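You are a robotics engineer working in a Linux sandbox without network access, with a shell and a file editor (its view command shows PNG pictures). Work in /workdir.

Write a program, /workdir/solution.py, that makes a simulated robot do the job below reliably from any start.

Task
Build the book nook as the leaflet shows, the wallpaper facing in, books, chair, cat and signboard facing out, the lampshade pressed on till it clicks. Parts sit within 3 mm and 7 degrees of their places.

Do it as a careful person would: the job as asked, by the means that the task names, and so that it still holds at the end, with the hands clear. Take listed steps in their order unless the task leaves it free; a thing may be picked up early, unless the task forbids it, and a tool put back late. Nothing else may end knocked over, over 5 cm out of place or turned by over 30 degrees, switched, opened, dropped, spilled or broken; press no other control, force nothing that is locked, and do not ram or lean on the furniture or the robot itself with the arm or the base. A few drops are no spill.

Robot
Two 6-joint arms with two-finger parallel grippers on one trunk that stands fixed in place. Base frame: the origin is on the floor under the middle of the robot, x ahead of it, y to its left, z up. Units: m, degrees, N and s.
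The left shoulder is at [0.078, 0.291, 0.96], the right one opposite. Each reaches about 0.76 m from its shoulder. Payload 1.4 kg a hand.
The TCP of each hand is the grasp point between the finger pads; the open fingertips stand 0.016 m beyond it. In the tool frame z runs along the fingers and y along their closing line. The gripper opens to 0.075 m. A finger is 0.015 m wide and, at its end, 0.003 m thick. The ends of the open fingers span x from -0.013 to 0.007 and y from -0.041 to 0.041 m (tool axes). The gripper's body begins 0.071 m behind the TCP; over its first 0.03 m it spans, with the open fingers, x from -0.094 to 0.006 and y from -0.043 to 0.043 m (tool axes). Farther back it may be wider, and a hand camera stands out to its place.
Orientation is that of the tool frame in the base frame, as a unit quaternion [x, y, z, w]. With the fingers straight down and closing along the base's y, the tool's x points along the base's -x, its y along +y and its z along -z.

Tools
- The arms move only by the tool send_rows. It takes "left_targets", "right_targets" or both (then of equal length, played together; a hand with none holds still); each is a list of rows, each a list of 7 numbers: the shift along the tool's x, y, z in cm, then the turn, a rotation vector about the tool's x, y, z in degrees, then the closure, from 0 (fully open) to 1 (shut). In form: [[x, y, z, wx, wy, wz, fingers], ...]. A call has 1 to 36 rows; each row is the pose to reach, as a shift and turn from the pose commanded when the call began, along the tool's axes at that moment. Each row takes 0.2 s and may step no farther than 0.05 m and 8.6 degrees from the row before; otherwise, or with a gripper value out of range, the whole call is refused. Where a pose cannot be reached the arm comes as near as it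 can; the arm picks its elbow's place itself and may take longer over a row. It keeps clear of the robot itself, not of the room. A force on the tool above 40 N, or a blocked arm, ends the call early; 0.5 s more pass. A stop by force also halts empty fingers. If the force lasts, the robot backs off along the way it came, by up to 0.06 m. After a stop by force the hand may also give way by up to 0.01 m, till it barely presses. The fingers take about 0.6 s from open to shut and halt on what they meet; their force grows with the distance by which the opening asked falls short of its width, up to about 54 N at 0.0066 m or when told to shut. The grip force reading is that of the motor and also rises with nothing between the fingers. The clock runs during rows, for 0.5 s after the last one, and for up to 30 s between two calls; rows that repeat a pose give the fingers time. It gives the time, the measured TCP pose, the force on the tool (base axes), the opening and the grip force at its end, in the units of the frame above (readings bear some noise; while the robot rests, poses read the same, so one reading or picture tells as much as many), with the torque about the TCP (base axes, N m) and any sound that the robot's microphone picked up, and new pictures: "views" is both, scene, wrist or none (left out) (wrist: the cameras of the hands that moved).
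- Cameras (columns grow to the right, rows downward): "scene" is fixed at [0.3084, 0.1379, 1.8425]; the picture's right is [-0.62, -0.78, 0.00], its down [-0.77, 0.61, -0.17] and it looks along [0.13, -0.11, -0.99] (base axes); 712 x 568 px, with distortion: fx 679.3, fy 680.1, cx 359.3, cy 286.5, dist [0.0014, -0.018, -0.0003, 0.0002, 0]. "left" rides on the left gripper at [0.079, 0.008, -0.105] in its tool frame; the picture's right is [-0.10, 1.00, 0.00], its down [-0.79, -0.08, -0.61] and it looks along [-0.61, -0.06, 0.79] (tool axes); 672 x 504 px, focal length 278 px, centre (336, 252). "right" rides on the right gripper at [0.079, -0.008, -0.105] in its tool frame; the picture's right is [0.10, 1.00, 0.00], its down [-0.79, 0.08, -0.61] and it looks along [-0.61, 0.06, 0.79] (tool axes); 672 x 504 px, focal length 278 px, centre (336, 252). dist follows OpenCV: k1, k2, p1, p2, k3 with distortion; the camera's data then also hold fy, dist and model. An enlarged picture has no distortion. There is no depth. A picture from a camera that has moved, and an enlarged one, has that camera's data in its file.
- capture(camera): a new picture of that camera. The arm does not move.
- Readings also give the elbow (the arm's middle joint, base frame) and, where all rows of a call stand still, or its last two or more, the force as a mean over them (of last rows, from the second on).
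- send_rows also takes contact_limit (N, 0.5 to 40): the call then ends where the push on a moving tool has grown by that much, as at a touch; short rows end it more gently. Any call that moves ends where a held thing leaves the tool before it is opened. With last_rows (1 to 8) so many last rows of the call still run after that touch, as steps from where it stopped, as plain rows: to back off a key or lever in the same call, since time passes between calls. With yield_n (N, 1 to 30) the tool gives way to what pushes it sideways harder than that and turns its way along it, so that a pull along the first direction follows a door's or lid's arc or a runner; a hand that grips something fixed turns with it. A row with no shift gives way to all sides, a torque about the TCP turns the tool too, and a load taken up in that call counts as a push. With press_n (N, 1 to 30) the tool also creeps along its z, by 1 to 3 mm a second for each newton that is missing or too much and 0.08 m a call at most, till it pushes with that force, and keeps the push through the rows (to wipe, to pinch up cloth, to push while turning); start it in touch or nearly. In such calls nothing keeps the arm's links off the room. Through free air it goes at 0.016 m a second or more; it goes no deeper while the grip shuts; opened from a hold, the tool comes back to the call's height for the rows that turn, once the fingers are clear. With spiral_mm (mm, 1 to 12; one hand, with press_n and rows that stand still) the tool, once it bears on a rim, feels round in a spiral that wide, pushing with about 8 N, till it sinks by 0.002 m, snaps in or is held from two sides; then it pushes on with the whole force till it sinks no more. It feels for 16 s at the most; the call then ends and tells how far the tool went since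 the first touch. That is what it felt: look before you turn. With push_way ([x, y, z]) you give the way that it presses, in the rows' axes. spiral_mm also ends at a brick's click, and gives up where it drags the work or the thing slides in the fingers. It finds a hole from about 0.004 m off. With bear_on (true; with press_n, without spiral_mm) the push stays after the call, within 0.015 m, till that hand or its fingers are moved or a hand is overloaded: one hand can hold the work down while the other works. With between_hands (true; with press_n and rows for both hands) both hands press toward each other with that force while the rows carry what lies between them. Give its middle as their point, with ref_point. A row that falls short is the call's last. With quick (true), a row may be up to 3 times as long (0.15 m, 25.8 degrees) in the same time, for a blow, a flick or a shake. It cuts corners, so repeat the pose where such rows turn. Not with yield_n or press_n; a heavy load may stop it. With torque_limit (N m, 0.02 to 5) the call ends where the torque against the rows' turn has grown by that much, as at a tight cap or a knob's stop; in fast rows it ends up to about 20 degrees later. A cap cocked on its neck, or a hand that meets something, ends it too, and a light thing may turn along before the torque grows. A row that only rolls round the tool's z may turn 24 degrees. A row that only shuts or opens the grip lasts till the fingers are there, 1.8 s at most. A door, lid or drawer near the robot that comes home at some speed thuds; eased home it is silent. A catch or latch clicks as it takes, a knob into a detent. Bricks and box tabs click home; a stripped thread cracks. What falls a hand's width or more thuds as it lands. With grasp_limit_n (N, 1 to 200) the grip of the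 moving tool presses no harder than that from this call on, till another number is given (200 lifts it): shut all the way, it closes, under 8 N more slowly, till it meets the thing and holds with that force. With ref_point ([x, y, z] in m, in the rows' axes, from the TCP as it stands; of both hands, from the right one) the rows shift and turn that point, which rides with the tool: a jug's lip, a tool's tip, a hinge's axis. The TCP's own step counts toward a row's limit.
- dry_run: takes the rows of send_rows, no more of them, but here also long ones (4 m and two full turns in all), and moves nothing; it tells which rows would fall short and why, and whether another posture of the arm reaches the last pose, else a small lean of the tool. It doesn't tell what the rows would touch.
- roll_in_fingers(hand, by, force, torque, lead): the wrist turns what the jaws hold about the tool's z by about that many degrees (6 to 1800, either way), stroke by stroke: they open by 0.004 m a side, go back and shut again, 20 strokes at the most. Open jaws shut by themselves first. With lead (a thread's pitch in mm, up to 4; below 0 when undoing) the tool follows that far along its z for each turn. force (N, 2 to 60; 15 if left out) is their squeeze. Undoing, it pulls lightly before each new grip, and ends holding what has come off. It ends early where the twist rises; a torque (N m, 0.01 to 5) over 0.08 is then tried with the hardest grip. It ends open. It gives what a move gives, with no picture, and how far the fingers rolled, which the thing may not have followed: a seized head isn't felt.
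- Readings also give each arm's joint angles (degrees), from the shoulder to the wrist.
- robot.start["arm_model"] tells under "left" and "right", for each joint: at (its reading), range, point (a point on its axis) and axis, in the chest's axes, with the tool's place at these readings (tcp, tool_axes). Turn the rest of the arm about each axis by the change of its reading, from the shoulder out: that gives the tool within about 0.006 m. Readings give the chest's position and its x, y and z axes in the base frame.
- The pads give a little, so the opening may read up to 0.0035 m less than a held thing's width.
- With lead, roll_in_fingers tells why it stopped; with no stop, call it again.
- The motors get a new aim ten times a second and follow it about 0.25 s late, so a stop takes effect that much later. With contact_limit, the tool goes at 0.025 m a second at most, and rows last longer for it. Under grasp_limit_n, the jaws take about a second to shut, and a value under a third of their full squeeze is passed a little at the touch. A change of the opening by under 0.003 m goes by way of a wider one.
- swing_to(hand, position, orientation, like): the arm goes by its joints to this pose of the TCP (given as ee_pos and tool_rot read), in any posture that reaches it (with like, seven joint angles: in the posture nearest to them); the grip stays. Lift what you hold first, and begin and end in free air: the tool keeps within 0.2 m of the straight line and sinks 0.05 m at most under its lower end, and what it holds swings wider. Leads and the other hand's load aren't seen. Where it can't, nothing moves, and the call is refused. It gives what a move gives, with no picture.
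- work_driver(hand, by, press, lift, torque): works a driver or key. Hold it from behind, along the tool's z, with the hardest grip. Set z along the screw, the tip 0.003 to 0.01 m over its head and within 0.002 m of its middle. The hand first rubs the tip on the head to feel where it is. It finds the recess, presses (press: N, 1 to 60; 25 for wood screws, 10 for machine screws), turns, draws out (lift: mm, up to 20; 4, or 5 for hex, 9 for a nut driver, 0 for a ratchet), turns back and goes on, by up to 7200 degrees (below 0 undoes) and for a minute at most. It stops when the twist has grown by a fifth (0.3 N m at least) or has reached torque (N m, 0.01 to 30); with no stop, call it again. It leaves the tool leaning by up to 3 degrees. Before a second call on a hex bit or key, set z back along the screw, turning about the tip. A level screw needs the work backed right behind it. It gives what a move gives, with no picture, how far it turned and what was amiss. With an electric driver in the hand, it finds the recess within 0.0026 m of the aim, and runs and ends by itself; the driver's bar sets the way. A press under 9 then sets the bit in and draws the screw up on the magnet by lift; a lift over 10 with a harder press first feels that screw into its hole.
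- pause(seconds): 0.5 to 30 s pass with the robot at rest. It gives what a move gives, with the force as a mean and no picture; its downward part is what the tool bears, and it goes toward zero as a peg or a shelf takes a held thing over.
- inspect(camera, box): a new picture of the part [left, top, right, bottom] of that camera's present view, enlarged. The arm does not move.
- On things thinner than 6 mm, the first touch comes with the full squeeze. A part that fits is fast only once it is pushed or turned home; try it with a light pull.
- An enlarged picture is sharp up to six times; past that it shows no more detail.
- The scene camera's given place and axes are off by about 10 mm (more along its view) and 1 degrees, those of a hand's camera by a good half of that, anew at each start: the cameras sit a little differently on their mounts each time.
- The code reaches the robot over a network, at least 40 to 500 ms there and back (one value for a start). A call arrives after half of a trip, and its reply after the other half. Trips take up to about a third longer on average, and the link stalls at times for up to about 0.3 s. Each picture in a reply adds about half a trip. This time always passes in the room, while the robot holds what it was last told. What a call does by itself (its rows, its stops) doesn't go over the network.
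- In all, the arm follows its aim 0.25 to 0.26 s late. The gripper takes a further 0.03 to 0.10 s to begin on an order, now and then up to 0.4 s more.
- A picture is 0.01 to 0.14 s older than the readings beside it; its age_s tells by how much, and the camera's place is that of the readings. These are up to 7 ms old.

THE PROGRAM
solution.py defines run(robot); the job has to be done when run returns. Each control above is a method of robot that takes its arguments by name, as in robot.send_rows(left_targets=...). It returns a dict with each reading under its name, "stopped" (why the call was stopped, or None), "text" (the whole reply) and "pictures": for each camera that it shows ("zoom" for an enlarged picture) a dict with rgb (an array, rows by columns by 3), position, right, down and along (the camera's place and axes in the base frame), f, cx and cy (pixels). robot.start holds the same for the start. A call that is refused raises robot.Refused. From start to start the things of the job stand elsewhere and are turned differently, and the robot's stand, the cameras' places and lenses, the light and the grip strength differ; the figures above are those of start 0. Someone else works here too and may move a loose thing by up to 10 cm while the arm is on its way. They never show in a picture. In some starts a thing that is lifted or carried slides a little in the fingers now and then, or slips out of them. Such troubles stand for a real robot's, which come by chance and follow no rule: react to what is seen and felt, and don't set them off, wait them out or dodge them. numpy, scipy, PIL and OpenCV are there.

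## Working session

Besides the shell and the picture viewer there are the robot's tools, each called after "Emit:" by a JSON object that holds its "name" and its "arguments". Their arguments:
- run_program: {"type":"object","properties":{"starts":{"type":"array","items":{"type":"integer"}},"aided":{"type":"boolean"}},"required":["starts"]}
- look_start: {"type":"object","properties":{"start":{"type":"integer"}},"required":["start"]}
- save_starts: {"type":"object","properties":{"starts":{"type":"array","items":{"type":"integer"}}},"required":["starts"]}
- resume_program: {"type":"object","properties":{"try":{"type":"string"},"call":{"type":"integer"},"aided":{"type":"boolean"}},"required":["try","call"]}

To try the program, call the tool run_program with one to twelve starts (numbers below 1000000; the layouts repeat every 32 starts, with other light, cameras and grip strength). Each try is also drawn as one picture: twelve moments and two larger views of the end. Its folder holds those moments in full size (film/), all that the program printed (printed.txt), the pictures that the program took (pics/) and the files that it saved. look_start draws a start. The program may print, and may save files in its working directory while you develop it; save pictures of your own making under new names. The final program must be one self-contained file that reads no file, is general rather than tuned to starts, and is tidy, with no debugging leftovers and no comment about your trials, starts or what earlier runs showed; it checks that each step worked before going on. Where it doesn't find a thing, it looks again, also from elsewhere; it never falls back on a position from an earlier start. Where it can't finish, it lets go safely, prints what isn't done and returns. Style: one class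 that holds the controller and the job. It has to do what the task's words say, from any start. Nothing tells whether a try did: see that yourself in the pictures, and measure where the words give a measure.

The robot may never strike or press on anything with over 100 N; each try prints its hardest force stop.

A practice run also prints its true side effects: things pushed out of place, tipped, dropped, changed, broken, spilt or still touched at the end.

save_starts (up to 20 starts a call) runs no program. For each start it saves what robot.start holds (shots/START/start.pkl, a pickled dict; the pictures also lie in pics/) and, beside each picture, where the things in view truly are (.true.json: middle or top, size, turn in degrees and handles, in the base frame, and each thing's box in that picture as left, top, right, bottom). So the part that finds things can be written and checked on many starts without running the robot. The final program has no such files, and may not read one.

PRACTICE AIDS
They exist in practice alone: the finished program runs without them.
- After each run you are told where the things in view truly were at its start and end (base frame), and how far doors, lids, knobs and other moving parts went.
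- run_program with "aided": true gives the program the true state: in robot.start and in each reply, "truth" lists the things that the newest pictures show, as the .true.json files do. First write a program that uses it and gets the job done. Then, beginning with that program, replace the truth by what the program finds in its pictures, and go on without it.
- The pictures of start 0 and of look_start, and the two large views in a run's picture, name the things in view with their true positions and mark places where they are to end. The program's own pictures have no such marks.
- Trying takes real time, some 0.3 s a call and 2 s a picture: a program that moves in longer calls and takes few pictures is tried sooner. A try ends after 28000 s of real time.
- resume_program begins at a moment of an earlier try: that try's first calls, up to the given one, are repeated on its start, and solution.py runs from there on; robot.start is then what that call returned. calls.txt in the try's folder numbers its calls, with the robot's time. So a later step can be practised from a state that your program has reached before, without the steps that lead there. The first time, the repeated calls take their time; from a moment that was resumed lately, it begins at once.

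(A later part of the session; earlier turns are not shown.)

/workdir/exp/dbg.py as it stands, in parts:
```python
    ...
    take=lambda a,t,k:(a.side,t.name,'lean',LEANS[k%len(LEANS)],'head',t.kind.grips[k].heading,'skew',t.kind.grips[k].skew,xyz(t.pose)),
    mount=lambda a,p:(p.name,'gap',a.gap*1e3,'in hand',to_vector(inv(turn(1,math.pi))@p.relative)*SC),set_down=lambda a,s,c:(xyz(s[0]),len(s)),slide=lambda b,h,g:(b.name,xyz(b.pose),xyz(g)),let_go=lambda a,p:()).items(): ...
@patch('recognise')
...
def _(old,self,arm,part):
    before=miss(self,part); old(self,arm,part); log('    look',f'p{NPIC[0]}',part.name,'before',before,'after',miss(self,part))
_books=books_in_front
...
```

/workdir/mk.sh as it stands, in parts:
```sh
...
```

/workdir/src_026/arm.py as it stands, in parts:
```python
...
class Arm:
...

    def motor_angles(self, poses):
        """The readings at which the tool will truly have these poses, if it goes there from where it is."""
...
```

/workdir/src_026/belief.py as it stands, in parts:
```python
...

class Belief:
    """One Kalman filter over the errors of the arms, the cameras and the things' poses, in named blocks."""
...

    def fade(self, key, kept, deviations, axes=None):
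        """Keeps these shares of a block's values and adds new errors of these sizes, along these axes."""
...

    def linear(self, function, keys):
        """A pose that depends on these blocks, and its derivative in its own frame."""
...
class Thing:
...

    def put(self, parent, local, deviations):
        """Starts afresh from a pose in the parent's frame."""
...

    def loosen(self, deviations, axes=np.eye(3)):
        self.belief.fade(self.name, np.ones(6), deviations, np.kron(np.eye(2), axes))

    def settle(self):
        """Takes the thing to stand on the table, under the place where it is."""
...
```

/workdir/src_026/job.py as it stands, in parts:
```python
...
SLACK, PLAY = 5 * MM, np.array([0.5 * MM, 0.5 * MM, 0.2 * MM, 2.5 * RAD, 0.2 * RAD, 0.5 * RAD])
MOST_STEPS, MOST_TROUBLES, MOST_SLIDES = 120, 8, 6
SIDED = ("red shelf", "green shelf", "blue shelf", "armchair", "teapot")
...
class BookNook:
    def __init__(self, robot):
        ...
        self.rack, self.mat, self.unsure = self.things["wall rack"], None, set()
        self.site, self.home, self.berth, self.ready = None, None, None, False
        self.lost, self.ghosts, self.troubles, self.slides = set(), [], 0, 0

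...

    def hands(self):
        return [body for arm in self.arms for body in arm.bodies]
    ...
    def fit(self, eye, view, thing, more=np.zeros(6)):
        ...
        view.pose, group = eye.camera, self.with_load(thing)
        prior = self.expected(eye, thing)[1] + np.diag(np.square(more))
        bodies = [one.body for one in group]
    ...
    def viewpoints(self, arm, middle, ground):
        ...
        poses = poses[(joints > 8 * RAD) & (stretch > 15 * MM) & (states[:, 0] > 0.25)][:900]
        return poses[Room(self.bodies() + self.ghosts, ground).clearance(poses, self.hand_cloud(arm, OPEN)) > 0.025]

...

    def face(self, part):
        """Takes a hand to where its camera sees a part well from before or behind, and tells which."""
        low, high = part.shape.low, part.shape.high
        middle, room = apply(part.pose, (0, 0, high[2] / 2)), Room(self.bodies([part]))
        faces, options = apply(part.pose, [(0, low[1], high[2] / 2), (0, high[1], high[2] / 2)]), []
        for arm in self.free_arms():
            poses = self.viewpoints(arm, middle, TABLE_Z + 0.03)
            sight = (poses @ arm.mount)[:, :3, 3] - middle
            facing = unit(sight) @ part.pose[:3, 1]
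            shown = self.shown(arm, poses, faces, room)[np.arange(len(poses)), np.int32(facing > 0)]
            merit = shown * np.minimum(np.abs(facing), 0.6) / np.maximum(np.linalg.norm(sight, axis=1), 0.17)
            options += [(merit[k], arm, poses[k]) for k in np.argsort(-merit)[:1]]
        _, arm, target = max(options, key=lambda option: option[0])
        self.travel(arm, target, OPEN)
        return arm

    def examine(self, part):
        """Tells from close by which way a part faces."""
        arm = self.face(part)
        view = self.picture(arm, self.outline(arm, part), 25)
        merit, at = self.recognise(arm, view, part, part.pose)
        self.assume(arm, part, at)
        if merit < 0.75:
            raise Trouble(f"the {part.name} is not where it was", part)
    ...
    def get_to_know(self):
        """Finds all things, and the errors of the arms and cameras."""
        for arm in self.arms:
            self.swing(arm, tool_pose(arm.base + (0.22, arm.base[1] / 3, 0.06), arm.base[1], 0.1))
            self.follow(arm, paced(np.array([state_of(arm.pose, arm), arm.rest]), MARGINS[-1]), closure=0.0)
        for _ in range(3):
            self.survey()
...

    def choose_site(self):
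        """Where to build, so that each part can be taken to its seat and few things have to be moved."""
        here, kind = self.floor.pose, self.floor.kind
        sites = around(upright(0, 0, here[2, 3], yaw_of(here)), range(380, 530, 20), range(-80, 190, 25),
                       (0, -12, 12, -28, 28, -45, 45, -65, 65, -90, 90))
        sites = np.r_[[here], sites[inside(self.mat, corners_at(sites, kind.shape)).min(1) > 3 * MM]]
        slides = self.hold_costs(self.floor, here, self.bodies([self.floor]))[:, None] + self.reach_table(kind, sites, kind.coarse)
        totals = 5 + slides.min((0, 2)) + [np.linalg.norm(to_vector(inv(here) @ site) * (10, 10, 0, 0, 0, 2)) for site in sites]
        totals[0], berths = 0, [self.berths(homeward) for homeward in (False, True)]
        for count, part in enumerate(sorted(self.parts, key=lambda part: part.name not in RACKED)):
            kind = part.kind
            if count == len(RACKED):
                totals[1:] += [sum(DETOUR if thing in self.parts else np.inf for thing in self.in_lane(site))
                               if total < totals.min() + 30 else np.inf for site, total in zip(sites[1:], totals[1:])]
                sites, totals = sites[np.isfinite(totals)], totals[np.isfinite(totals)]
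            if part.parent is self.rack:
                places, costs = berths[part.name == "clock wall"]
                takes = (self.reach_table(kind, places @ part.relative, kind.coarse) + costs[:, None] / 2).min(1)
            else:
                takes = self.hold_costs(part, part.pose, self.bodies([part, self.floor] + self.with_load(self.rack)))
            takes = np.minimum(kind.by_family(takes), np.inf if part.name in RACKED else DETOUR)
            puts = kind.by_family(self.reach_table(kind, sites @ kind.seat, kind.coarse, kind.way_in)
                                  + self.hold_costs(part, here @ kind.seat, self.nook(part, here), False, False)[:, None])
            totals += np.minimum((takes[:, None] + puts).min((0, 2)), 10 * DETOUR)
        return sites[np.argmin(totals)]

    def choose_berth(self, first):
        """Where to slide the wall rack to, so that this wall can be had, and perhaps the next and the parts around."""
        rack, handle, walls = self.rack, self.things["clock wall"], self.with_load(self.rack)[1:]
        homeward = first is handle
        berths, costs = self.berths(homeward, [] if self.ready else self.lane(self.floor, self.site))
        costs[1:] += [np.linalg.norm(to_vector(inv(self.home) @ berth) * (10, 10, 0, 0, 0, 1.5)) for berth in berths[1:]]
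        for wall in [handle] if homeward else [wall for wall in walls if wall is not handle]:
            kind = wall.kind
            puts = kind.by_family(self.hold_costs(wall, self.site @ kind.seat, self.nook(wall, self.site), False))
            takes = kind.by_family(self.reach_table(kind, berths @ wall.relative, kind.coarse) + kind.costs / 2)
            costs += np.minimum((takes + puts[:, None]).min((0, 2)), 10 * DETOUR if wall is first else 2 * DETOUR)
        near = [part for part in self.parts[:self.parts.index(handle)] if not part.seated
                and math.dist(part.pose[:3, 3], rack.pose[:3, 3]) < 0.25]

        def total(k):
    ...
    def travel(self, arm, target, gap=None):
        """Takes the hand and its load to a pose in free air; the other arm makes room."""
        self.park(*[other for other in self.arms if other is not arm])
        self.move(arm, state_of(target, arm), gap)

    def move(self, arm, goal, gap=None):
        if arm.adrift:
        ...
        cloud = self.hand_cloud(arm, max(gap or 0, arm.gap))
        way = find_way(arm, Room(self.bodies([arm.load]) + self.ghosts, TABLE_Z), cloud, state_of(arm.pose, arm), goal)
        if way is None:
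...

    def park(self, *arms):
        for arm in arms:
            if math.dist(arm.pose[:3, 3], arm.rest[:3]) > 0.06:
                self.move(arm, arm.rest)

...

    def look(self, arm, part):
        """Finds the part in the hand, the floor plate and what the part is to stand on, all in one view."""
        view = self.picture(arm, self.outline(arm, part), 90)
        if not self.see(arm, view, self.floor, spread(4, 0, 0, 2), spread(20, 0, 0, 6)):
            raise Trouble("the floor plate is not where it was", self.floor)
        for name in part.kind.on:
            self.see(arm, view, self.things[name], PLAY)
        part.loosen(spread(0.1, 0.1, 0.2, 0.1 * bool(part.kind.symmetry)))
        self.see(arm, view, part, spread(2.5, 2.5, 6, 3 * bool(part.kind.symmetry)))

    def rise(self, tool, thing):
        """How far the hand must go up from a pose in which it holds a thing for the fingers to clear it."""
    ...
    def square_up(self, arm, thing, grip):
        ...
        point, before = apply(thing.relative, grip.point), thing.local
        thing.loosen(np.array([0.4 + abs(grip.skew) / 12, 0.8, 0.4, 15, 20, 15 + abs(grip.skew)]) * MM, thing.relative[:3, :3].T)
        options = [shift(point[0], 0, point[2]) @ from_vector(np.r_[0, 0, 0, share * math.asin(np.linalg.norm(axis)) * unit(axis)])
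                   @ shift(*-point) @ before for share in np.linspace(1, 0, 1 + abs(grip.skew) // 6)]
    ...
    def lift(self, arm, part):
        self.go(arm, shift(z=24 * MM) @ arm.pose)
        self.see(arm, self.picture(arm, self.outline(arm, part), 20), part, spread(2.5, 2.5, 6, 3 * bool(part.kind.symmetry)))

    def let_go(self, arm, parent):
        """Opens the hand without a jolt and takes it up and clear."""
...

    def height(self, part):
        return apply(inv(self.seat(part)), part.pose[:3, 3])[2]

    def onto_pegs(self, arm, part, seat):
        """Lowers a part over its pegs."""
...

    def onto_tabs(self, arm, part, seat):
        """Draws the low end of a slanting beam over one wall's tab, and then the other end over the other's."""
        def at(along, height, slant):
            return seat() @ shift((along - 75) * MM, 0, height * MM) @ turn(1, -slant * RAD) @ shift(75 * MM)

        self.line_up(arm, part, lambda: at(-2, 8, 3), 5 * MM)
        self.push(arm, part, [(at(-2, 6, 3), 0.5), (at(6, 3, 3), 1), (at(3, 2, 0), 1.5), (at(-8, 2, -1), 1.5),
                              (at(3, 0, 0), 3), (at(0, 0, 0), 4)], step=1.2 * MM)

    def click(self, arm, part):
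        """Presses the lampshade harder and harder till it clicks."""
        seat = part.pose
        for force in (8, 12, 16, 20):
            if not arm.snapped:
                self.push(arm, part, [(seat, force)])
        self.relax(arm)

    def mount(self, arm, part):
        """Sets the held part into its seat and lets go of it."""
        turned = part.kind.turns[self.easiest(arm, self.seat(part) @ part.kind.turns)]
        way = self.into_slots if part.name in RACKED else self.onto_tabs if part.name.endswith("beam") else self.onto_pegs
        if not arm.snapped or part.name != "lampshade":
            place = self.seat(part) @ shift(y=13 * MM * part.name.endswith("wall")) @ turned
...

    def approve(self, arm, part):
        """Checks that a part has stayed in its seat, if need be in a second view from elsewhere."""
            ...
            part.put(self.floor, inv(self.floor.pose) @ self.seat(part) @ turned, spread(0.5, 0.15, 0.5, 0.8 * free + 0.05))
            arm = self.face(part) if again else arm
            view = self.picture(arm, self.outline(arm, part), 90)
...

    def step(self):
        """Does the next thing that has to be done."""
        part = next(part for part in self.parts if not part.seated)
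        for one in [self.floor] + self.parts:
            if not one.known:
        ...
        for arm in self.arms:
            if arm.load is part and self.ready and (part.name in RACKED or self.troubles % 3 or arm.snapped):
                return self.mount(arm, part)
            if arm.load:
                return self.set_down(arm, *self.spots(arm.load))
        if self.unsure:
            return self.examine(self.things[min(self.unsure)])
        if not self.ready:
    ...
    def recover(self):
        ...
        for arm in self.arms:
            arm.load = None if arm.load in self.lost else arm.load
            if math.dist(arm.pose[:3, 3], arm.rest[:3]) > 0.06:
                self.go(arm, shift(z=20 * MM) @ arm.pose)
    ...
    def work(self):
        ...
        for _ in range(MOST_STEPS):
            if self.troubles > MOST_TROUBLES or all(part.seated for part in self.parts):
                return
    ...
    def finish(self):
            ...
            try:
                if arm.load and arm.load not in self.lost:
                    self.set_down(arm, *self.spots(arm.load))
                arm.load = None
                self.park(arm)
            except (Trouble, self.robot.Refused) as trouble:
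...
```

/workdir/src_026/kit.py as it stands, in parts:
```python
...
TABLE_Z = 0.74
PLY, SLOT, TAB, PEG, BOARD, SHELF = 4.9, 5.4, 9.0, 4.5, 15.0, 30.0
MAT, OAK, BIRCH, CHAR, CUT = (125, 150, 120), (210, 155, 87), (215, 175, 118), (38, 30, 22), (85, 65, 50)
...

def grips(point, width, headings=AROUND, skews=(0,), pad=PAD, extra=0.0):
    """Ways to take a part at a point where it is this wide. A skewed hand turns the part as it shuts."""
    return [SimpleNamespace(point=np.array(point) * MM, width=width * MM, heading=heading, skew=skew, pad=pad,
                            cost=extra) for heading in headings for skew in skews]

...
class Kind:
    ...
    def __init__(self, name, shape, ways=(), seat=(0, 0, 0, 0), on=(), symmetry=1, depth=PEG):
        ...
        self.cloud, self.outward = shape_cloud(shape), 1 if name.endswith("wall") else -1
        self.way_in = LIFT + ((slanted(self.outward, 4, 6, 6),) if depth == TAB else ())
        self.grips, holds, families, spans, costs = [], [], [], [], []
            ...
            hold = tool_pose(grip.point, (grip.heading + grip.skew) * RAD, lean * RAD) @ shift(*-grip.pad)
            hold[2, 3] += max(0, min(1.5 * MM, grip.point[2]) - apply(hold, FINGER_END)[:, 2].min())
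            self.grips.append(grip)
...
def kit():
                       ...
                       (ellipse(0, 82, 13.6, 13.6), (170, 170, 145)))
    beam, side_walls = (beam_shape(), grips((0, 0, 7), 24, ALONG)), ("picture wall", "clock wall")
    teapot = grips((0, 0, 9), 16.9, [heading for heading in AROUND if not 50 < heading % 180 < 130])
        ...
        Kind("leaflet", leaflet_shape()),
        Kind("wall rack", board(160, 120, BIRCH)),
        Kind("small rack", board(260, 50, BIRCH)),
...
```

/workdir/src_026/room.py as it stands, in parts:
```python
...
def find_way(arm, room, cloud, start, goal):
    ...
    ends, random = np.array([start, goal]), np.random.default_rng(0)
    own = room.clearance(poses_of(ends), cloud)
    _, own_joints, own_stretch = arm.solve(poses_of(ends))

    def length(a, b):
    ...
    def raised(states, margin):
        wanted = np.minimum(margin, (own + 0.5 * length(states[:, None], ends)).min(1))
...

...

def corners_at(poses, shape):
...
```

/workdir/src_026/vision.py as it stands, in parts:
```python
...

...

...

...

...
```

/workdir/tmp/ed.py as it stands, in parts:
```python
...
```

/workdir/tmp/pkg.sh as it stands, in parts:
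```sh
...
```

```bash
cd /workdir; cat > tmp/e1.py <<'E'
exec(open('/workdir/tmp/ed.py').read())
# geometry / belief
sub(B,'''class Belief:''','''def as_root(deviations):
    """The root of a covariance, from itself or from six independent deviations."""
    return np.diag(deviations) if np.ndim(deviations) == 1 else deviations


class Belief:''')
between(B,'    def fade(','    def linear(','''    def fade(self, key, kept, deviations):
        """Keeps these shares of a block's values and adds new errors of these sizes."""
        block, root = self.blocks[key], as_root(deviations)
        self.mean[block] *= kept
        self.covariance[block] *= np.reshape(kept, (-1, 1))
        self.covariance[:, block] *= kept
        self.covariance[block, block] += root @ root.T

''')
between(B,'    def loosen(','    def settle(','''    def loosen(self, deviations):
        self.belief.fade(self.name, np.ones(6), deviations)

    def in_grip(self, *deviations):
        """How millimetres along and degrees about the tool's axes, at the finger pads, move the held thing."""
        pad = inv(self.relative) @ shift(*PAD)
        axes = np.block([[pad[:3, :3], np.cross(pad[:3, 3], pad[:3, :3].T).T], [np.zeros((3, 3)), pad[:3, :3]]])
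        return axes * deviations * np.repeat((MM, RAD), 3)

''')
sub(J,'''        prior = self.expected(eye, thing)[1] + np.diag(np.square(more))''','''        prior = self.expected(eye, thing)[1] + as_root(more) @ as_root(more).T''')
sub(J,'''        thing.loosen(np.array([0.4 + abs(grip.skew) / 12, 0.8, 0.4, 15, 20, 15 + abs(grip.skew)]) * MM, thing.relative[:3, :3].T)
''','''        thing.loosen(thing.in_grip(0.4 + abs(grip.skew) / 12, 0.8, 0.4, 0.9, 0.5 if thing.name in RACKED else 1.1,
                                   0.9 + abs(grip.skew) / 17))
''')
between(J,'    def look(self','    def rise(','''    def see_held(self, arm, view, part):
        """Finds a part in the fingers, where it may have slid. Of a wall, which shows edge-on, only the give can be told."""
        turning = bool(part.kind.symmetry)
        if part.name.endswith("wall"):
            part.loosen(part.in_grip(0.05, 0.15, 0.05, 0.25, 0.08, 0.25))
            return self.see(arm, view, part, part.in_grip(0.1, 0.6, 0.1, 1.2, 0.1, 1.2))
        part.loosen(spread(0.1, 0.1, 0.2, 0.1 * turning))
        return self.see(arm, view, part, spread(2.5, 2.5, 6, 3 * turning))

    def board_under(self, part):
        boards = [self.floor] + [self.things[RACKED[part.name][0]]] * (part.name in RACKED and self.leaving)
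        return boards[-1]

    def look(self, arm, part):
        """Finds the part in the hand, the board under it and what it is to stand on, all in one view."""
        view, board = self.picture(arm, self.outline(arm, part), 90), self.board_under(part)
        if not self.see(arm, view, board, spread(4, 0, 0, 2), spread(20, 0, 0, 6)):
            raise Trouble(f"the {board.name} is not where it was", board)
        for name in part.kind.on:
            self.see(arm, view, self.things[name], PLAY)
        return self.see_held(arm, view, part)

    def watch(self, part):
        """Has the other hand find out from before or behind how a part lies in the fingers."""
        other = self.face(part)
        view = self.picture(other, self.outline(other, part, self.floor), 25)
        self.see(other, view, self.floor, spread(4, 0, 0, 2))
        part.loosen(part.in_grip(1.5, 0.2, 1.5, 0.3, 2, 0.3))
        self.see(other, view, part, part.in_grip(6, 0.5, 6, 1, 12, 1), enough=0.5)
        self.park(other)

''')
sub(J,'''        self.see(arm, self.picture(arm, self.outline(arm, part), 20), part, spread(2.5, 2.5, 6, 3 * bool(part.kind.symmetry)))

    def let_go''','''        self.see_held(arm, self.picture(arm, self.outline(arm, part), 20), part)

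    def let_go''')
sub(J,'''        part.loosen(spread(0.1, 0.1, 0.2, 0.1 * bool(part.kind.symmetry)))
        self.see(arm, self.picture(arm, self.outline(arm, part), 20), part, spread(2.5, 2.5, 6, 3 * bool(part.kind.symmetry)))
''','''        self.see_held(arm, self.picture(arm, self.outline(arm, part), 20), part)
''')
sub(J,"self.site, self.home, self.berth, self.ready = None, None, None, False","self.site, self.home, self.berth, self.ready, self.leaving = None, None, None, False, False")
between(J,'    def board_under','    def look(self','')
sub(J,"view, board = self.picture(arm, self.outline(arm, part), 90), self.board_under(part)","view = self.picture(arm, self.outline(arm, part), 90)\n        board = self.things[RACKED[part.name][0]] if self.leaving else self.floor")
sub(J,'''        for name in part.kind.on:
            self.see(arm, view, self.things[name], PLAY)
        return self.see_held''','''        for name in part.kind.on:
            self.see(arm, view, self.things[name], PLAY)
        return self.see_held''')
# the other arm as an obstacle
sub(J,'''    def hands(self):''','''    def obstacles(self, arm):
        """All that a hand must keep clear of on its way. Another arm that is at work fences off its whole side."""
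        return self.bodies([arm.load]) + self.ghosts + [other.fence for other in self.arms if other is not arm and not other.parked]

    def hands(self):''')
sub(J,"Room(self.bodies() + self.ghosts, ground).clearance","Room(self.obstacles(arm), ground).clearance")
sub(J,"Room(self.bodies([arm.load]) + self.ghosts, TABLE_Z)","Room(self.obstacles(arm), TABLE_Z)")
sub(J,'''        """Takes the hand and its load to a pose in free air; the other arm makes room."""
        self.park(*[other for other in self.arms if other is not arm])''','''        """Takes the hand and its load to a pose in free air; the other arm makes room, unless it holds something."""
        self.park(*[other for other in self.free_arms() if other is not arm])''')
sub(J,'''            if math.dist(arm.pose[:3, 3], arm.rest[:3]) > 0.06:
                self.move(arm, arm.rest)''','''            if not arm.parked:
                self.move(arm, arm.rest)''')
sub(J,'''            if math.dist(arm.pose[:3, 3], arm.rest[:3]) > 0.06:
                self.go(''','''            if not arm.parked:
                self.go(''')
sub(J,"other.fence for other in self.arms if other is not arm and not other.parked]","other.fence for other in self.arms if other is not arm and other.load]")
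sub(J,"Another arm that is at work fences off its whole side.","An arm that holds something fences off its whole side.")
sub(A,'''    def motor_angles(''','''    @property
    def parked(self):
        return math.dist(self.pose[:3, 3], self.rest[:3]) < 0.06

    @property
    def fence(self):
        """A tall body around the whole arm and onward, seen from above."""
        out = turn(2, self.angles[0])[:3, :3]
        links = self.base + np.array([(x, y, 0) for x in (0, 0.9) for y in (-0.06, 0.06)]) @ out.T
        points = np.r_[links, apply(self.pose, np.r_[palm_cloud(0.03), finger_cloud(0.03)])][:, :2] / MM
        outline = points[ConvexHull(points).vertices]
        return Body(Shape([Solid([(x, y, z) for x, y in outline for z in (700, 1500)], UNKNOWN, False)]), np.eye(4))

    def motor_angles(''')
sub(J,'''        _, arm, target = max(options, key=lambda option: option[0])
        self.travel(arm, target, OPEN)
        return arm''','''        _, arm, target = max(options, key=lambda option: option[0])
        self.travel(arm, target, OPEN)
        return arm''')
# ways out of contact
sub(R,'''    own = room.clearance(poses_of(ends), cloud)
''','''    own = room.clearance(poses_of(ends), cloud)
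    own[own == 0] = -3 * MM
''')
sub(R,'''        levels = np.maximum(np.searchsorted(MARGINS, wanted + 1e-6) - 1, 0)
        return states + np.outer(np.maximum(room.lift(poses_of(states), cloud, levels), 0), (0, 0, 1, 0, 0))''','''        levels = np.searchsorted(MARGINS, wanted + 1e-6) - 1
        lifts = room.lift(poses_of(states), cloud, np.maximum(levels, 0))
        return states + np.outer(np.maximum(lifts, 0) * (levels >= 0), (0, 0, 1, 0, 0))''')
# kit
sub(K,"def grips(point, width, headings=AROUND, skews=(0,), pad=PAD, extra=0.0):","def grips(point, width, headings=AROUND, skews=(0,), pad=PAD, extra=0.0, lowest=1.5):")
sub(K,"cost=extra) for heading","cost=extra, lowest=min(lowest, point[2]) * MM) for heading")
sub(K,"max(0, min(1.5 * MM, grip.point[2]) - apply","max(0, grip.lowest - apply")
sub(K,"grips((0, 0, 7), 24, ALONG))","grips((0, 0, 7), 24, ALONG, lowest=3.2))")
sub(K,"slanted(self.outward, 4, 6, 6)","slanted(self.outward, 4, 9, 8.5)")
between(J,'    def onto_tabs','    def click(','''    def onto_tabs(self, arm, part, seat):
        """Draws the low end of a slanting beam inward over one wall's tab, and then the other end over the other's.

        Outward the walls tip along with the beam. The one that leans more comes first, and is righted on the way.
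        """
        wall = max(map(self.things.get, part.kind.on), key=lambda wall: wall.leaning)
        side, out = np.sign(apply(inv(seat()), wall.pose[:3, 3])[0]), max(wall.leaning, 0) / MM

        def at(inward, height, slant):
            tab = apply(inv(seat()) @ wall.pose, (0, -wall.leaning, WALL * MM))[0]
            return seat() @ shift(tab - side * inward * MM, 0, height * MM) @ turn(1, side * slant * RAD) @ shift(-side * 75 * MM)

        self.line_up(arm, part, lambda: at(-out - 3, 8, 4), 5 * MM)
        self.push(arm, part, [(at(-out - 3, 5, 4), 1), (at(5, 4, 4), 1.5), (at(3, 2, 3), 1.5)], (side * 75 * MM, 0, 0), 1.2 * MM)
        for _ in range(3):
            self.push(arm, part, [(at(3, 2, 3), 1), (at(3, 2, 1), 1.5), (at(-6, 2, 0), 2), (at(2, 0, 0), 3), (at(0, 0, 0), 4)],
                      (-side * 25 * MM, 0, 0), 0.8 * MM)
            first, second = apply(inv(seat()) @ part.pose, [(side * 75 * MM, 0, 0), (-side * 75 * MM, 0, 0)])[:, 2]
            if first > 6 * MM or second < 4 * MM:
                return

''')
sub(B,'''    def put(self, parent''','''    @property
    def leaning(self):
        """How far a wall's top stands behind its foot."""
        return -WALL * MM * self.relative[2, 1]

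    def put(self, parent''')
sub(K,"PLY, SLOT, TAB, PEG, BOARD, SHELF = 4.9, 5.4, 9.0, 4.5, 15.0, 30.0","PLY, SLOT, TAB, PEG, BOARD, SHELF, WALL = 4.9, 5.4, 9.0, 4.5, 15.0, 30.0, 120.0")
between(J,'    def mount(self','    def approve(','''    def insert(self, arm, part, seat):
        """Works the held part into a seat, trying again a little aside; tells whether it has gone in."""
        beam, wall = part.name.endswith("beam"), part.name.endswith("wall")
        turned = part.kind.turns[self.easiest(arm, seat() @ part.kind.turns)]
        way = self.into_slots if part.name in RACKED else self.onto_tabs if beam else self.onto_pegs
        before = shift(y=13 * MM * wall) @ turned
        self.travel(arm, self.above(arm, seat() @ before, part.kind.depth + 17 * MM) @ inv(part.relative))
        seen = self.look(arm, part)
        for attempt, offset in enumerate((0, 0, 0, 1.5, -1.5, 0, 3, -3)):
            if (attempt in (2, 5) or not attempt and not seen) and not self.leaving:
                self.watch(part)
            aside = shift(*offset * MM * unit(arm.pose[:3, int(beam)] * (1, 1, 0)))
            way(arm, part, lambda: aside @ seat() @ turned)
            self.relax(arm)
            self.floor.loosen(spread(0.4, 0, 0, 0.2))
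            self.look(arm, part)
            height = apply(inv(seat()), part.pose[:3, 3])[2]
            if part.name == "lampshade" and height < 3.7 * MM:
                self.click(arm, part)
            if arm.snapped if part.name == "lampshade" else height < (2.5 * MM if beam else 0.45 * part.kind.depth):
                return True
            self.go(arm, shift(z=16 * MM) @ arm.pose)
        self.go(arm, self.above(arm, seat() @ before, part.kind.depth + 17 * MM) @ inv(part.relative))
        return False

    def mount(self, arm, part):
        """Sets the held part into its seat and lets go of it."""
        if not (arm.snapped and part.name == "lampshade" or self.insert(arm, part, lambda: self.seat(part))):
            raise Trouble(f"the {part.name} does not go into its seat")
        self.let_go(arm, self.floor)
        self.approve(arm, part)

    def put_back(self, arm, part):
        """Returns a plate, which cannot stand on the table, to its slots in the rack."""
        rack, x, y = RACKED[part.name]
        self.leaving = True
        if not self.insert(arm, part, lambda: self.things[rack].pose @ shift(x * MM, y * MM)):
            raise Trouble(f"the {part.name} does not go into its rack")
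        self.let_go(arm, self.things[rack])

    def right(self, wall):
        """Pushes the top of the leaning window wall upright with one finger; the other passes before the back beam."""
        kind, gap = wall.kind, 0.06
        tools = self.seat(wall) @ shift(y=(PLY / 2 + 0.5) * MM - gap / 2, z=4 * MM) @ kind.holds
        back = shift(*self.seat(wall)[:3, 1] * (wall.leaning + 4 * MM))
        costs = room_costs(self.arms[0], back @ tools, np.full(len(tools), gap), self.bodies([wall]))[0]
        costs = costs + kind.costs + [reach_costs(arm, back, tools) for arm in self.arms]
        side, k = np.unravel_index(np.argmin(costs), costs.shape)
        self.rightings += 1
        if costs[side, k] < np.inf:
            arm, hold = self.arms[side], inv(self.seat(wall)) @ tools[k]
            self.travel(arm, shift(z=self.rise(tools[k], wall) + 9 * MM) @ back @ tools[k], gap)
            self.sight(arm, wall)
            for place in (back, np.eye(4), back, shift(z=self.rise(tools[k], wall) + 9 * MM) @ back):
                self.go(arm, place @ self.seat(wall) @ hold, 0.004)
            wall.loosen(PLAY)
            self.sight(arm, wall)

''')
between(J,'    def height(self, part)','    def onto_pegs','')
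sub(J,"self.lost, self.ghosts, self.troubles, self.slides = set(), [], 0, 0","self.lost, self.ghosts, self.troubles, self.slides, self.rightings = set(), [], 0, 0, 0")
sub(J,'''        part = next(part for part in self.parts if not part.seated)
        for one in''','''        part = next((part for part in self.parts if not part.seated), None)
        for one in''')
sub(J,'''        if self.unsure:
            return self.examine''','''        if self.askew():
            return self.right(self.things["window wall"])
        if self.unsure:
            return self.examine''')
sub(J,'''    def step(self):''','''    def askew(self):
        wall = self.things["window wall"]
        return wall.seated and wall.leaning > 3.5 * MM and self.rightings < MOST_RIGHTINGS

    def step(self):''')
sub(J,"MOST_STEPS, MOST_TROUBLES, MOST_SLIDES = 120, 8, 6","MOST_STEPS, MOST_TROUBLES, MOST_SLIDES, MOST_RIGHTINGS = 120, 8, 6, 5")
sub(J,"or all(part.seated for part in self.parts):","or all(part.seated for part in self.parts) and not self.askew():")
sub(J,'''                if arm.load and arm.load not in self.lost:
                    self.set_down(arm, *self.spots(arm.load))''','''                if arm.load and arm.load.name in RACKED:
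                    self.put_back(arm, arm.load)
                elif arm.load:
                    self.set_down(arm, *self.spots(arm.load))''')
sub(J,'''        for arm in self.arms:
            try:
                if arm.load and''','''        for arm in self.arms:
            try:
                arm.load = None if arm.load in self.lost else arm.load
                if arm.load and''')
sub(J,'''                arm.load = None
                self.park(arm)''','''                self.park(arm)''')
E
python3 tmp/e1.py; python3 tmp/q4.py | tail -1; grep -n 'fade(\|loosen(' src/*.py | cut -c1-170
```

```text
False 0.054434776306152344
src/arm.py:155:        self.belief.fade(self.side + " slop", kept, 0.12 * RAD * np.sqrt(1 - kept ** 2))
src/belief.py:34:        self.fade(key, np.zeros(len(deviations)), deviations)
src/belief.py:36:    def fade(self, key, kept, deviations):
src/belief.py:120:    def loosen(self, deviations):
src/belief.py:121:        self.belief.fade(self.name, np.ones(6), deviations)
src/job.py:98:        self.belief.fade(arm.side + " slop", np.full(6, 0.7), np.full(6, 0.12 * RAD))
src/job.py:190:        thing.loosen(used)
src/job.py:621:            part.loosen(part.in_grip(0.05, 0.15, 0.05, 0.25, 0.08, 0.25))
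src/job.py:623:        part.loosen(spread(0.1, 0.1, 0.2, 0.1 * turning))
src/job.py:641:        part.loosen(part.in_grip(1.5, 0.2, 1.5, 0.3, 2, 0.3))
src/job.py:678:        thing.loosen(thing.in_grip(0.4 + abs(grip.skew) / 12, 0.8, 0.4, 0.9, 0.5 if thing.name in RACKED else 1.1,
src/job.py:769:            board.loosen(spread(2, 1, 1.5, 2))
src/job.py:851:            self.floor.loosen(spread(0.4, 0, 0, 0.2))
src/job.py:892:            wall.loosen(PLAY)
```

```bash
cd /workdir; cat > tmp/e1.py <<'E'
exec(open('/workdir/tmp/ed.py').read())
between(J,'    def face(self','    def examine(','''    def face(self, part):
        """Takes a free hand to where its camera sees a part well from before or behind, and tells which."""
        low, high = part.shape.low, part.shape.high
        middle, room = apply(part.pose, (0, 0, high[2] / 2)), Room(self.bodies([part]))
        faces, options = apply(part.pose, [(0, low[1], high[2] / 2), (0, high[1], high[2] / 2)]), []
        for arm in self.free_arms():
            poses = self.viewpoints(arm, middle, TABLE_Z + 0.03)
            sight = (poses @ arm.mount)[:, :3, 3] - middle
            facing = unit(sight) @ part.pose[:3, 1]
            shown = self.shown(arm, poses, faces, room)[np.arange(len(poses)), np.int32(facing > 0)]
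            merit = shown * np.minimum(np.abs(facing), 0.6) / np.maximum(np.linalg.norm(sight, axis=1), 0.17)
            options += [(merit[k], arm, poses[k]) for k in np.argsort(-merit)[:3] if merit[k]]
        for _, arm, target in sorted(options, key=lambda option: -option[0]):
            if self.way(arm, state_of(target, arm), OPEN) is not None:
                self.travel(arm, target, OPEN)
                return arm
        return None

''')
sub(J,'''        arm = self.face(part)
        view = self.picture(arm, self.outline(arm, part), 25)
''','''        arm = self.face(part)
        if not arm:
            raise Trouble(f"the {part.name} cannot be seen from close by", part)
        view = self.picture(arm, self.outline(arm, part), 25)
''')
sub(J,"arm = self.face(part) if again else arm","arm = again and self.face(part) or arm")
between(J,'''        other = self.face(part)''','''    def rise(''','''        other = self.face(part)
        if other:
            view = self.picture(other, self.outline(other, part, self.floor), 25)
            self.see(other, view, self.floor, spread(4, 0, 0, 2))
            part.loosen(part.in_grip(1.5, 0.2, 1.5, 0.3, 2, 0.3))
            self.see(other, view, part, part.in_grip(6, 0.5, 6, 1, 12, 1), enough=0.5)
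            self.park(other)

''')
between(J,'    def move(self','    def park(','''    def way(self, arm, goal, gap):
        cloud = self.hand_cloud(arm, max(gap or 0, arm.gap))
        return find_way(arm, Room(self.obstacles(arm), TABLE_Z), cloud, state_of(arm.pose, arm), goal)

    def move(self, arm, goal, gap=None):
        if arm.adrift:
            self.swing(arm, arm.forward(arm.angles + arm.lag))
        way = self.way(arm, goal, gap)
        if way is None:
            raise Trouble(f"there is no free way for the {arm.side} hand")
        self.follow(arm, way, None if gap is None else 1 - gap / OPEN)

''')
sub(J,"shift(y=(PLY / 2 + 0.5) * MM - gap / 2","shift(y=(PLY / 2 + 1.2) * MM - gap / 2")
sub(J,"[(at(3, 2, 3), 1), (at(3, 2, 1), 1.5)","[(at(3, 2, 3.5), 0.5), (at(3, 2, 1), 1.5)")
sub(J,'''            if arm.load is part and self.ready and (part.name in RACKED or self.troubles % 3 or arm.snapped):
                return self.mount(arm, part)
            if arm.load:
                return self.set_down(arm, *self.spots(arm.load))''','''            if arm.load:
                keep_on = arm.load is part and self.ready and (part.name in RACKED or self.troubles % 3 or arm.snapped)
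                return self.mount(arm, part) if keep_on else self.set_down(arm, *self.spots(arm.load))''')
E
python3 tmp/e1.py; cat > tmp/q5.py <<'E'
exec(open('/workdir/tmp/st.py').read())
n=int(sys.argv[1]); job=setup(n,layout(n)); job.home=job.rack.pose; self=job
here, kind = self.floor.pose, self.floor.kind
print('here',here[:2,3],yaw_of(here)/RAD,job.mat[:,0].min())
sites = around(upright(0, 0, here[2, 3], yaw_of(here)), range(380, 530, 20), range(-80, 190, 25),(0, -12, 12, -28, 28, -45, 45, -65, 65, -90, 90))
sites = np.r_[[here], sites[inside(self.mat, corners_at(sites, kind.shape)).min(1) > 3 * MM]]
slides = self.hold_costs(self.floor, here, self.bodies([self.floor]))[:, None] + self.reach_table(kind, sites, kind.coarse)
cols={'slide':5 + slides.min((0, 2))}; berths=[self.berths(h) for h in (False, True)]
for part in self.parts:
    kind=part.kind
    if part.parent is self.rack:
        places, costs = berths[part.name == "clock wall"]
        takes = (self.reach_table(kind, places @ part.relative, kind.coarse) + costs[:, None] / 2).min(1)
    else: takes = self.hold_costs(part, part.pose, self.bodies([part, self.floor] + self.with_load(self.rack)))
    takes = np.minimum(kind.by_family(takes), np.inf if part.name in RACKED else DETOUR)
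    puts = kind.by_family(self.reach_table(kind, sites @ kind.seat, kind.coarse, kind.way_in)+ self.hold_costs(part, here @ kind.seat, self.nook(part, here), False, False)[:, None])
    cols[part.name]= np.minimum((takes[:, None] + puts).min((0, 2)), 10 * DETOUR)
tot=sum(cols.values()); print(list(cols)); c=0
for k in np.argsort(tot):
    lane=job.in_lane(sites[k]); ok=all(t in job.parts for t in lane)
    if ok or c<3: print(sites[k][:2,3],round(yaw_of(sites[k])/RAD),f'{tot[k]:.0f}',' '.join(f'{v[k]:.0f}' for v in cols.values()),[t.name for t in lane]); c+=1
    if c>14: break
E
python3 tmp/q5.py 32
```

```text
here [0.56 0.12] -86.54157691622387 0.33866372277371537
['slide', 'red shelf', 'green shelf', 'blue shelf', 'pot plant', 'lamp stand', 'lampshade', 'armchair', 'footstool', 'table leg', 'table disc', 'teapot', 'railing', 'cat', 'window wall', 'picture wall', 'clock wall', 'back beam', 'front beam', 'signboard']
[ 0.44 -0.03] -177 40 5 7 1 0 0 0 0 2 3 1 2 3 0 1 5 6 0 1 0 0 ['green shelf', 'blue shelf', 'pot plant', 'table disc', 'back beam', 'front beam']
[ 0.44 -0.01] -177 40 6 7 1 0 0 0 0 2 3 2 2 3 0 1 5 6 0 1 0 0 ['green shelf', 'blue shelf', 'pot plant', 'back beam', 'front beam']
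[ 0.44 -0.06] -177 41 6 7 1 0 0 0 0 2 3 1 2 3 1 1 6 7 0 1 1 1 ['green shelf', 'blue shelf', 'pot plant', 'table disc', 'back beam', 'front beam']
[ 0.46 -0.03] -177 43 6 7 1 0 0 0 0 2 3 2 2 3 0 1 5 8 0 1 1 1 ['green shelf', 'blue shelf', 'pot plant', 'table disc', 'back beam', 'front beam']
[0.44 0.02] -177 43 6 7 1 0 0 0 0 4 3 3 2 3 0 0 4 6 0 1 0 0 ['green shelf', 'blue shelf', 'pot plant', 'back beam', 'front beam']
[0.44 0.1 ] -87 44 5 7 1 2 0 0 0 6 2 2 1 3 0 1 5 4 1 2 0 1 ['pot plant', 'back beam', 'front beam']
[0.44 0.12] -87 44 5 7 1 2 0 1 1 6 2 2 1 3 0 1 5 4 0 2 0 1 ['back beam', 'front beam']
[ 0.46 -0.06] -177 45 6 7 1 0 0 0 0 2 3 1 2 3 0 2 6 8 0 1 1 1 ['green shelf', 'blue shelf', 'pot plant', 'table disc', 'back beam', 'front beam']
[0.44 0.07] -87 45 5 7 1 2 0 0 0 6 2 2 1 4 0 1 6 4 1 2 0 1 ['green shelf', 'pot plant', 'back beam', 'front beam']
[0.44 0.04] -177 45 6 7 1 1 0 0 0 6 3 3 2 3 0 0 4 6 0 2 0 0 ['green shelf', 'pot plant', 'back beam', 'front beam']
[ 0.46 -0.01] -177 45 6 7 1 1 0 0 0 4 3 3 2 3 0 1 5 7 0 1 0 0 ['green shelf', 'blue shelf', 'pot plant', 'table disc', 'back beam', 'front beam']
[0.44 0.04] -87 45 5 7 0 2 0 0 0 6 2 1 1 5 0 1 6 4 1 2 0 0 ['green shelf', 'pot plant', 'back beam', 'front beam']
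[0.46 0.07] -87 46 5 7 1 2 0 0 0 6 2 2 1 3 0 1 6 4 1 2 0 1 ['green shelf', 'pot plant', 'back beam', 'front beam']
[0.46 0.12] -87 46 5 7 1 2 0 1 1 6 2 2 1 3 0 1 6 4 1 2 0 1 ['back beam', 'front beam']
[0.46 0.1 ] -87 46 5 7 1 2 0 1 1 6 2 2 1 3 0 1 6 4 1 2 0 1 ['pot plant', 'back beam', 'front beam']
```

```bash
cd /workdir; cat > tmp/e1.py <<'E'
exec(open('/workdir/tmp/ed.py').read())
between(J,'    def choose_site(','    def choose_berth(','''    def choose_site(self):
        """Where to build, so that each part can be taken to its seat with reach to spare and few things have to be moved."""
        here, kind = self.floor.pose, self.floor.kind
        sites = around(upright(0, 0, here[2, 3], yaw_of(here)), range(370, 520, 20), range(-80, 190, 25),
                       (0, -12, 12, -28, 28, -45, 45, -65, 65, -90, 90))
        sites = np.r_[[here], sites[inside(self.mat, corners_at(sites, kind.shape)).min(1) > -3 * MM]]
        slides = self.hold_costs(self.floor, here, self.bodies([self.floor]))[:, None] + self.reach_table(kind, sites, kind.coarse)
        totals = 5 + slides.min((0, 2)) + [np.linalg.norm(to_vector(inv(here) @ site) * (10, 10, 0, 0, 0, 2)) for site in sites]
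        totals[0], berths, puts = 0, [self.berths(homeward) for homeward in (False, True)], {}

        def cost(part, takes, some=slice(None)):
            takes = np.minimum(part.kind.by_family(takes), np.inf if part.name in RACKED else DETOUR)
            return np.minimum((takes[:, None] + puts[part][:, some]).min((0, 2)), 10 * DETOUR)

        def among_all(part, site):
            """What a plate costs to take from the small rack, with the nook standing at this site."""
            gone = self.in_lane(site) + self.with_load(self.rack) + [self.floor] + self.parts[:self.parts.index(part) + 1]
            return self.hold_costs(part, part.pose, self.nook(part, site) + self.bodies(gone))

        rough = {}
        for part in self.parts:
            kind = part.kind
            puts[part] = kind.by_family(2 * self.reach_table(kind, shift(10 * MM) @ sites @ kind.seat, kind.coarse, kind.way_in)
                                        + self.hold_costs(part, here @ kind.seat, self.nook(part, here), False, False)[:, None])
            if part.parent is self.rack:
                places, costs = berths[part.name == "clock wall"]
                takes = (self.reach_table(kind, places @ part.relative, kind.coarse) + costs[:, None] / 2).min(1)
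            else:
                takes = self.hold_costs(part, part.pose, self.bodies([part, self.floor] + self.with_load(self.rack)))
            rough[part] = cost(part, takes)
        totals += sum(rough.values())
        for k in np.flatnonzero(totals < totals.min() + 12 * DETOUR)[1:]:
            totals[k] += sum(0.7 * DETOUR if thing in self.parts else np.inf for thing in self.in_lane(sites[k]))
        best, small = (np.inf, here), self.with_load(self.things["small rack"])[1:]
        for k in np.argsort(totals)[:40]:
            if totals[k] + 1 < best[0]:
                more = sum(cost(part, among_all(part, sites[k]), [k])[0] - rough[part][k] for part in small)
                best = min(best, (totals[k] + more, sites[k]), key=lambda entry: entry[0])
        return best[1]

''')
sub(J,'''        for k in np.flatnonzero(totals < totals.min() + 12 * DETOUR)[1:]:
            totals[k] += sum(0.7 * DETOUR if thing in self.parts else np.inf for thing in self.in_lane(sites[k]))
        best, small = (np.inf, here), self.with_load(self.things["small rack"])[1:]
        for k in np.argsort(totals)[:40]:
            if totals[k] + 1 < best[0]:
                more = sum(cost(part, among_all(part, sites[k]), [k])[0] - rough[part][k] for part in small)
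                best = min(best, (totals[k] + more, sites[k]), key=lambda entry: entry[0])
        return best[1]
''','''        small = self.with_load(self.things["small rack"])[1:]
        return sites[cheapest(
            totals, lambda k: sum(0.7 * DETOUR if thing in self.parts else np.inf for thing in self.in_lane(sites[k]) if k),
            lambda k: sum(cost(part, among_all(part, sites[k]), [k])[0] - rough[part][k] for part in small))]
''')
sub(R,'''def corners_at(''','''def cheapest(costs, *additions):
    """The number of the least cost, once these functions have been added to it; they are called only where it matters."""
    costs, stages = np.array(costs, float), np.zeros(len(costs), int)
    while stages[k := np.argmin(costs)] < len(additions) and costs[k] < np.inf:
        costs[k] += additions[stages[k]](k) - 1
        stages[k] += 1
    return k


def corners_at(''')
E
python3 tmp/e1.py; sed -i 's/job.step()$/job.step()/' tmp/dry.py; time tmp/pkg.sh tmp/dry.py 32 33 34 35 36 38 40 41 43
```

```text
33 ok sim 654s pics 181 cpu 44s 
    clock wa l l38 c9.6 sk13 SLIDE[0.61 0.22]-91>[0.59 0.25]-31 d0.0 | front be l l8 c0.2 STOW[0.37 0.19] | back bea l l15 c0.2 STOW[0.52 0.4 ] | floor r l30 c0.5 SLIDE[ 0.58 -0.02]-174>[ 0.43 -0.03]-84 dinf | green sh r l47 c3.2 sk13 STOW[ 0.61 -0.35] | armchair r l15 c0.0 STOW[ 0.55 -0.23] | window w l l38 c0.7+1.5+0.1 | picture  l l22 c0.3+0.2+0.0 | clock wa l l30 c10.5 sk26 SLIDE[0.59 0.25]-31>[0.58 0.22]-112 d0.0 | clock wa l l47 c11.7 sk-26 SLIDE[0.68 0.22]-112>[0.6  0.24]-112 d0.0 | clock wa l l50 c2.0+0.8+0.0 | back bea l l30 c0.3+0.3+1.1 | front be l l15 c0.3+0.1+0.0
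32 ok sim 644s pics 166 cpu 49s 
    clock wa l l0 c0.8 SLIDE[0.57 0.32]-101>[0.55 0.32]-56 d0.0 | front be l l15 c0.2 STOW[0.55 0.49] | back bea l l15 c0.2 STOW[0.46 0.61] | floor l l15 c0.2 SLIDE[0.56 0.12]-87>[0.43 0.12]-87 d0.0 | red shel l l53 c5.1 sk13 STOW[0.49 0.55] | window w l l30 c1.0+0.4+0.0 | picture  l l15 c0.4+0.1+0.0 | clock wa l l8 c0.2 SLIDE[0.55 0.32]-56>[0.55 0.32]-101 d0.0 | clock wa l l15 c0.3+0.2+0.0 | back bea l l15 c0.0+0.2+1.1 | front be l l15 c0.0+0.2+0.0
34 ok sim 663s pics 181 cpu 45s 
    clock wa l l38 c1.4 SLIDE[0.62 0.31]-71>[0.62 0.34]4 d0.0 | front be l l8 c0.2 STOW[0.43 0.55] | back bea l l8 c0.2 STOW[0.37 0.28] | floor l l15 c0.2 SLIDE[0.55 0.09]-90>[0.41 0.07]-90 d0.0 | armchair r l0 c0.4 STOW[ 0.4  -0.29] | teapot r l22 c0.2 STOW[ 0.55 -0.11] | window w l l30 c0.3+0.4+0.0 | picture  l l30 c0.3+0.1+0.0 | clock wa l l30 c0.3 SLIDE[0.62 0.34]4>[0.62 0.31]-57 d0.0 | clock wa l l30 c9.1 sk13 SLIDE[0.62 0.31]-57>[0.59 0.31]-92 d0.0 | clock wa l l15 c2.0+0.5+0.0 | back bea l l15 c0.3+0.2+1.1 | front be l l8 c0.0+0.2+0.0
35 ok sim 651s pics 153 cpu 56s 
    back bea r l8 c0.1 STOW[ 0.43 -0.23] | floor l l8 c0.2 SLIDE[0.46 0.11]-178>[0.41 0.04]-178 dinf | front be l l22 c0.4 STOW[0.46 0.49] | armchair r l8 c0.0 STOW[ 0.31 -0.08] | window w l l22 c1.1+0.2+0.0 | picture  l l38 c1.0+0.4+0.0 | clock wa l l8 c0.3+0.1+0.0 | back bea r l15 c0.0+0.1+1.1 | front be l l8 c0.0+0.1+0.0
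36 ok sim 644s pics 153 cpu 43s 
    front be l l8 c0.2 STOW[0.49 0.46] | floor l l8 c0.4 SLIDE[0.5  0.08]110>[0.41 0.04]-160 d1.1 | teapot r l0 c0.2 STOW[ 0.46 -0.11] | window w l l38 c0.9+0.4+0.0 | picture  l l22 c1.7+0.2+0.0 | clock wa l l15 c0.3+0.1+0.0 | back bea r l8 c0.2+2.6+1.1 | front be l l8 c0.0+0.2+0.0
38 ok sim 690s pics 168 cpu 42s 
    clock wa l l22 c0.6 SLIDE[0.58 0.41]-66>[0.58 0.38]-21 d0.1 | front be l l22 c0.4 STOW[0.46 0.67] | back bea l l30 c0.6 STOW[0.58 0.58] | floor l l15 c0.3 SLIDE[0.57 0.14]-102>[0.43 0.12]-90 d0.0 | green sh l l50 c2.4 STOW[0.49 0.25] | window w l l38 c0.7+0.4+0.1 | picture  l l22 c0.2+0.1+0.0 | clock wa l l22 c0.2 SLIDE[0.58 0.38]-21>[0.57 0.37]-80 d0.0 | clock wa l l15 c1.1+0.2+0.0 | back bea l l30 c0.4+0.3+1.1 | front be l l22 c0.1+0.3+0.0
40 ok sim 752s pics 179 cpu 44s 
    clock wa l l15 c0.5 SLIDE[0.54 0.37]-90>[0.56 0.46]-15 d1.5 | blue she l l8 c0.2 STOW[0.37 0.58] | front be l l22 c1.5 STOW[0.52 0.61] | back bea l l22 c0.4 STOW[0.43 0.7 ] | floor l l15 c0.3 SLIDE[0.56 0.12]-95>[0.43 0.14]-83 d0.0 | armchair l l22 c0.1 STOW[ 0.46 -0.02] | teapot r l43 c0.9 STOW[ 0.43 -0.02] | window w l l30 c0.5+0.3+0.1 | picture  l l22 c0.3+0.1+0.0 | clock wa l l22 c0.2 SLIDE[0.56 0.46]-15>[0.54 0.41]-76 d0.3 | clock wa l l15 c0.3+0.2+0.0 | back bea l l22 c0.3+0.3+1.1 | front be l l22 c0.1+0.3+0.0
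41 ok sim 554s pics 153 cpu 37s 
    front be l l8 c0.2 STOW[0.52 0.4 ] | floor l l15 c0.3 SLIDE[0.51 0.06]-86>[0.43 0.07]-86 d0.0 | green sh l l38 c7.7 sk26 STOW[0.58 0.1 ] | window w l l30 c0.7+0.8+0.0 | picture  l l8 c0.3+0.1+0.0 | clock wa l l22 c0.5+0.4+0.0 | back bea l l0 c2.8 STOW[0.43 0.55] | back bea l l15 c0.0+0.2+1.1 | front be l l8 c0.1+0.2+0.0
43 ok sim 696s pics 170 cpu 29s 
    clock wa l l15 c0.4 SLIDE[0.54 0.31]-95>[0.54 0.4 ]-20 d1.5 | front be l l15 c1.4 STOW[0.46 0.61] | back bea l l22 c0.5 STOW[0.52 0.58] | floor l l15 c0.2 SLIDE[0.55 0.11]-92>[0.43 0.12]-92 d0.0 | armchair l l47 c2.1 STOW[0.61 0.04] | window w l l38 c0.7+0.6+0.1 | picture  l l15 c0.1+0.1+0.0 | clock wa l l15 c0.1 SLIDE[0.54 0.4 ]-20>[0.53 0.34]-95 d0.2 | clock wa l l15 c0.3+0.2+0.0 | back bea l l22 c0.1+0.3+1.1 | front be l l15 c0.0+0.2+0.0
real	3m35.818s
user	6m24.475s
sys	0m17.413s
```

```bash
cd /workdir; cat > tmp/e1.py <<'E'
exec(open('/workdir/tmp/ed.py').read())
D='exp/dbg.py'
sub(D,"before=miss(self,part); old(self,arm,part); log('    look',f'p{NPIC[0]}',part.name,'before',before,'after',miss(self,part))","before=miss(self,part); r=old(self,arm,part); log('    look',f'p{NPIC[0]}',part.name,'before',before,'after',miss(self,part),'' if r else 'UNSEEN'); return r\n@patch('watch')\ndef _(old,self,part):\n    before=miss(self,part); old(self,part); log('    WATCH',f'p{NPIC[0]}',part.name,'before',before,'after',miss(self,part))")
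sub(D,"let_go=lambda a,p:())","let_go=lambda a,p:(),right=lambda w:(w.leaning*1e3,),put_back=lambda a,p:(p.name,))")
sub('tmp/sum.py',"        elif s.startswith('> slide')","        elif s.startswith('WATCH'): out.append('watch')\n        elif s.startswith('> right'): out.append('RIGHT')\n        elif s.startswith('> slide')")
sub(R,'''once these functions have been added to it; they are called only where it matters."""''','''once these functions are added, which are called only while more than 1 may be gained."""''')
E
python3 tmp/e1.py; cat > tmp/stress.py <<'E'
src=open('/workdir/tmp/dry.py').read(); exec(src[:src.index("if __name__")])
BASES=[int(x) for x in os.environ.get('BASES','32 33 34 35 36 38 40 41 43').split()]
KINDS={k.name:k for k in kit()}
def synth(seed):
    r=np.random.default_rng(seed); n=BASES[seed%len(BASES)]; L=layout(n); P={k:v.copy() for k,v in L['poses'].items() if k not in RACKED}
    def free(name,T):
        o=footprint(Body(KINDS[name].shape,T))
        return inside(L['mat'],o).min()>.004 and all(distance_between(o,footprint(Body(KINDS[m].shape,P[m])))>.014 for m in P if m!=name)
    def jig(name,d,a,flip):
        for _ in range(60):
            T=shift(*r.uniform(-d,d,2))@P[name]@turn(2,(flip+r.uniform(-a,a))*RAD)
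            if free(name,T): P[name]=T; return
    jig('floor',.015,20,r.choice([0,0,0,90,180,270])); jig('wall rack',.02,18,r.choice([0,0,180])); jig('small rack',.01,6,r.choice([0,0,180]))
    for m in P:
        if m.endswith('beam'): jig(m,.01,8,0)
        elif m not in('floor','wall rack','small rack','leaflet'): jig(m,.03,180,0)
    fx=P['floor'][0,3]; S=shift(r.uniform(max(-.02,.465-fx),min(.02,.59-fx)),r.uniform(-.035,.035))
    for m in P:
        if m not in('floor','wall rack','small rack','leaflet') and min(math.dist((S@P[m])[:2,3],(.06,y)) for y in(.3,-.3))>.67: P[m]=shift(-.025)@P[m] if free(m,shift(-.025)@P[m]) else P[m]
    return n,dict(mat=L['mat']+S[:2,3],poses=dict({k:S@v for k,v in P.items()},**{k:None for k in RACKED}))
if __name__=='__main__':
    for s in map(int,sys.argv[1:]):
        n,L=synth(s); job,r=dry(n,L); hard=[l for l in job.line if any(float(x)>4.5 for x in __import__('re').findall(r'[c+](\d+\.\d|inf)',l))]
        y=lambda m:round(yaw_of(L['poses'][m])/RAD)
        print(f'S{s}',r,y('floor'),y('wall rack'),y('small rack'),'stows',sum('STOW' in l for l in job.line),'slides',sum('SLIDE' in l for l in job.line),' | '.join(l.split(' S')[0] for l in hard),flush=True)
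E
./mk.sh dbg; (nice -n 19 tmp/pkg.sh tmp/stress.py $(seq 0 44) > tmp/stress.txt 2>&1 &) ; (sleep 400; top -b -n 1 | head -20 > tmp/top.txt) >/dev/null 2>&1 &
```

```text
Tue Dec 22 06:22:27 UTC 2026
```

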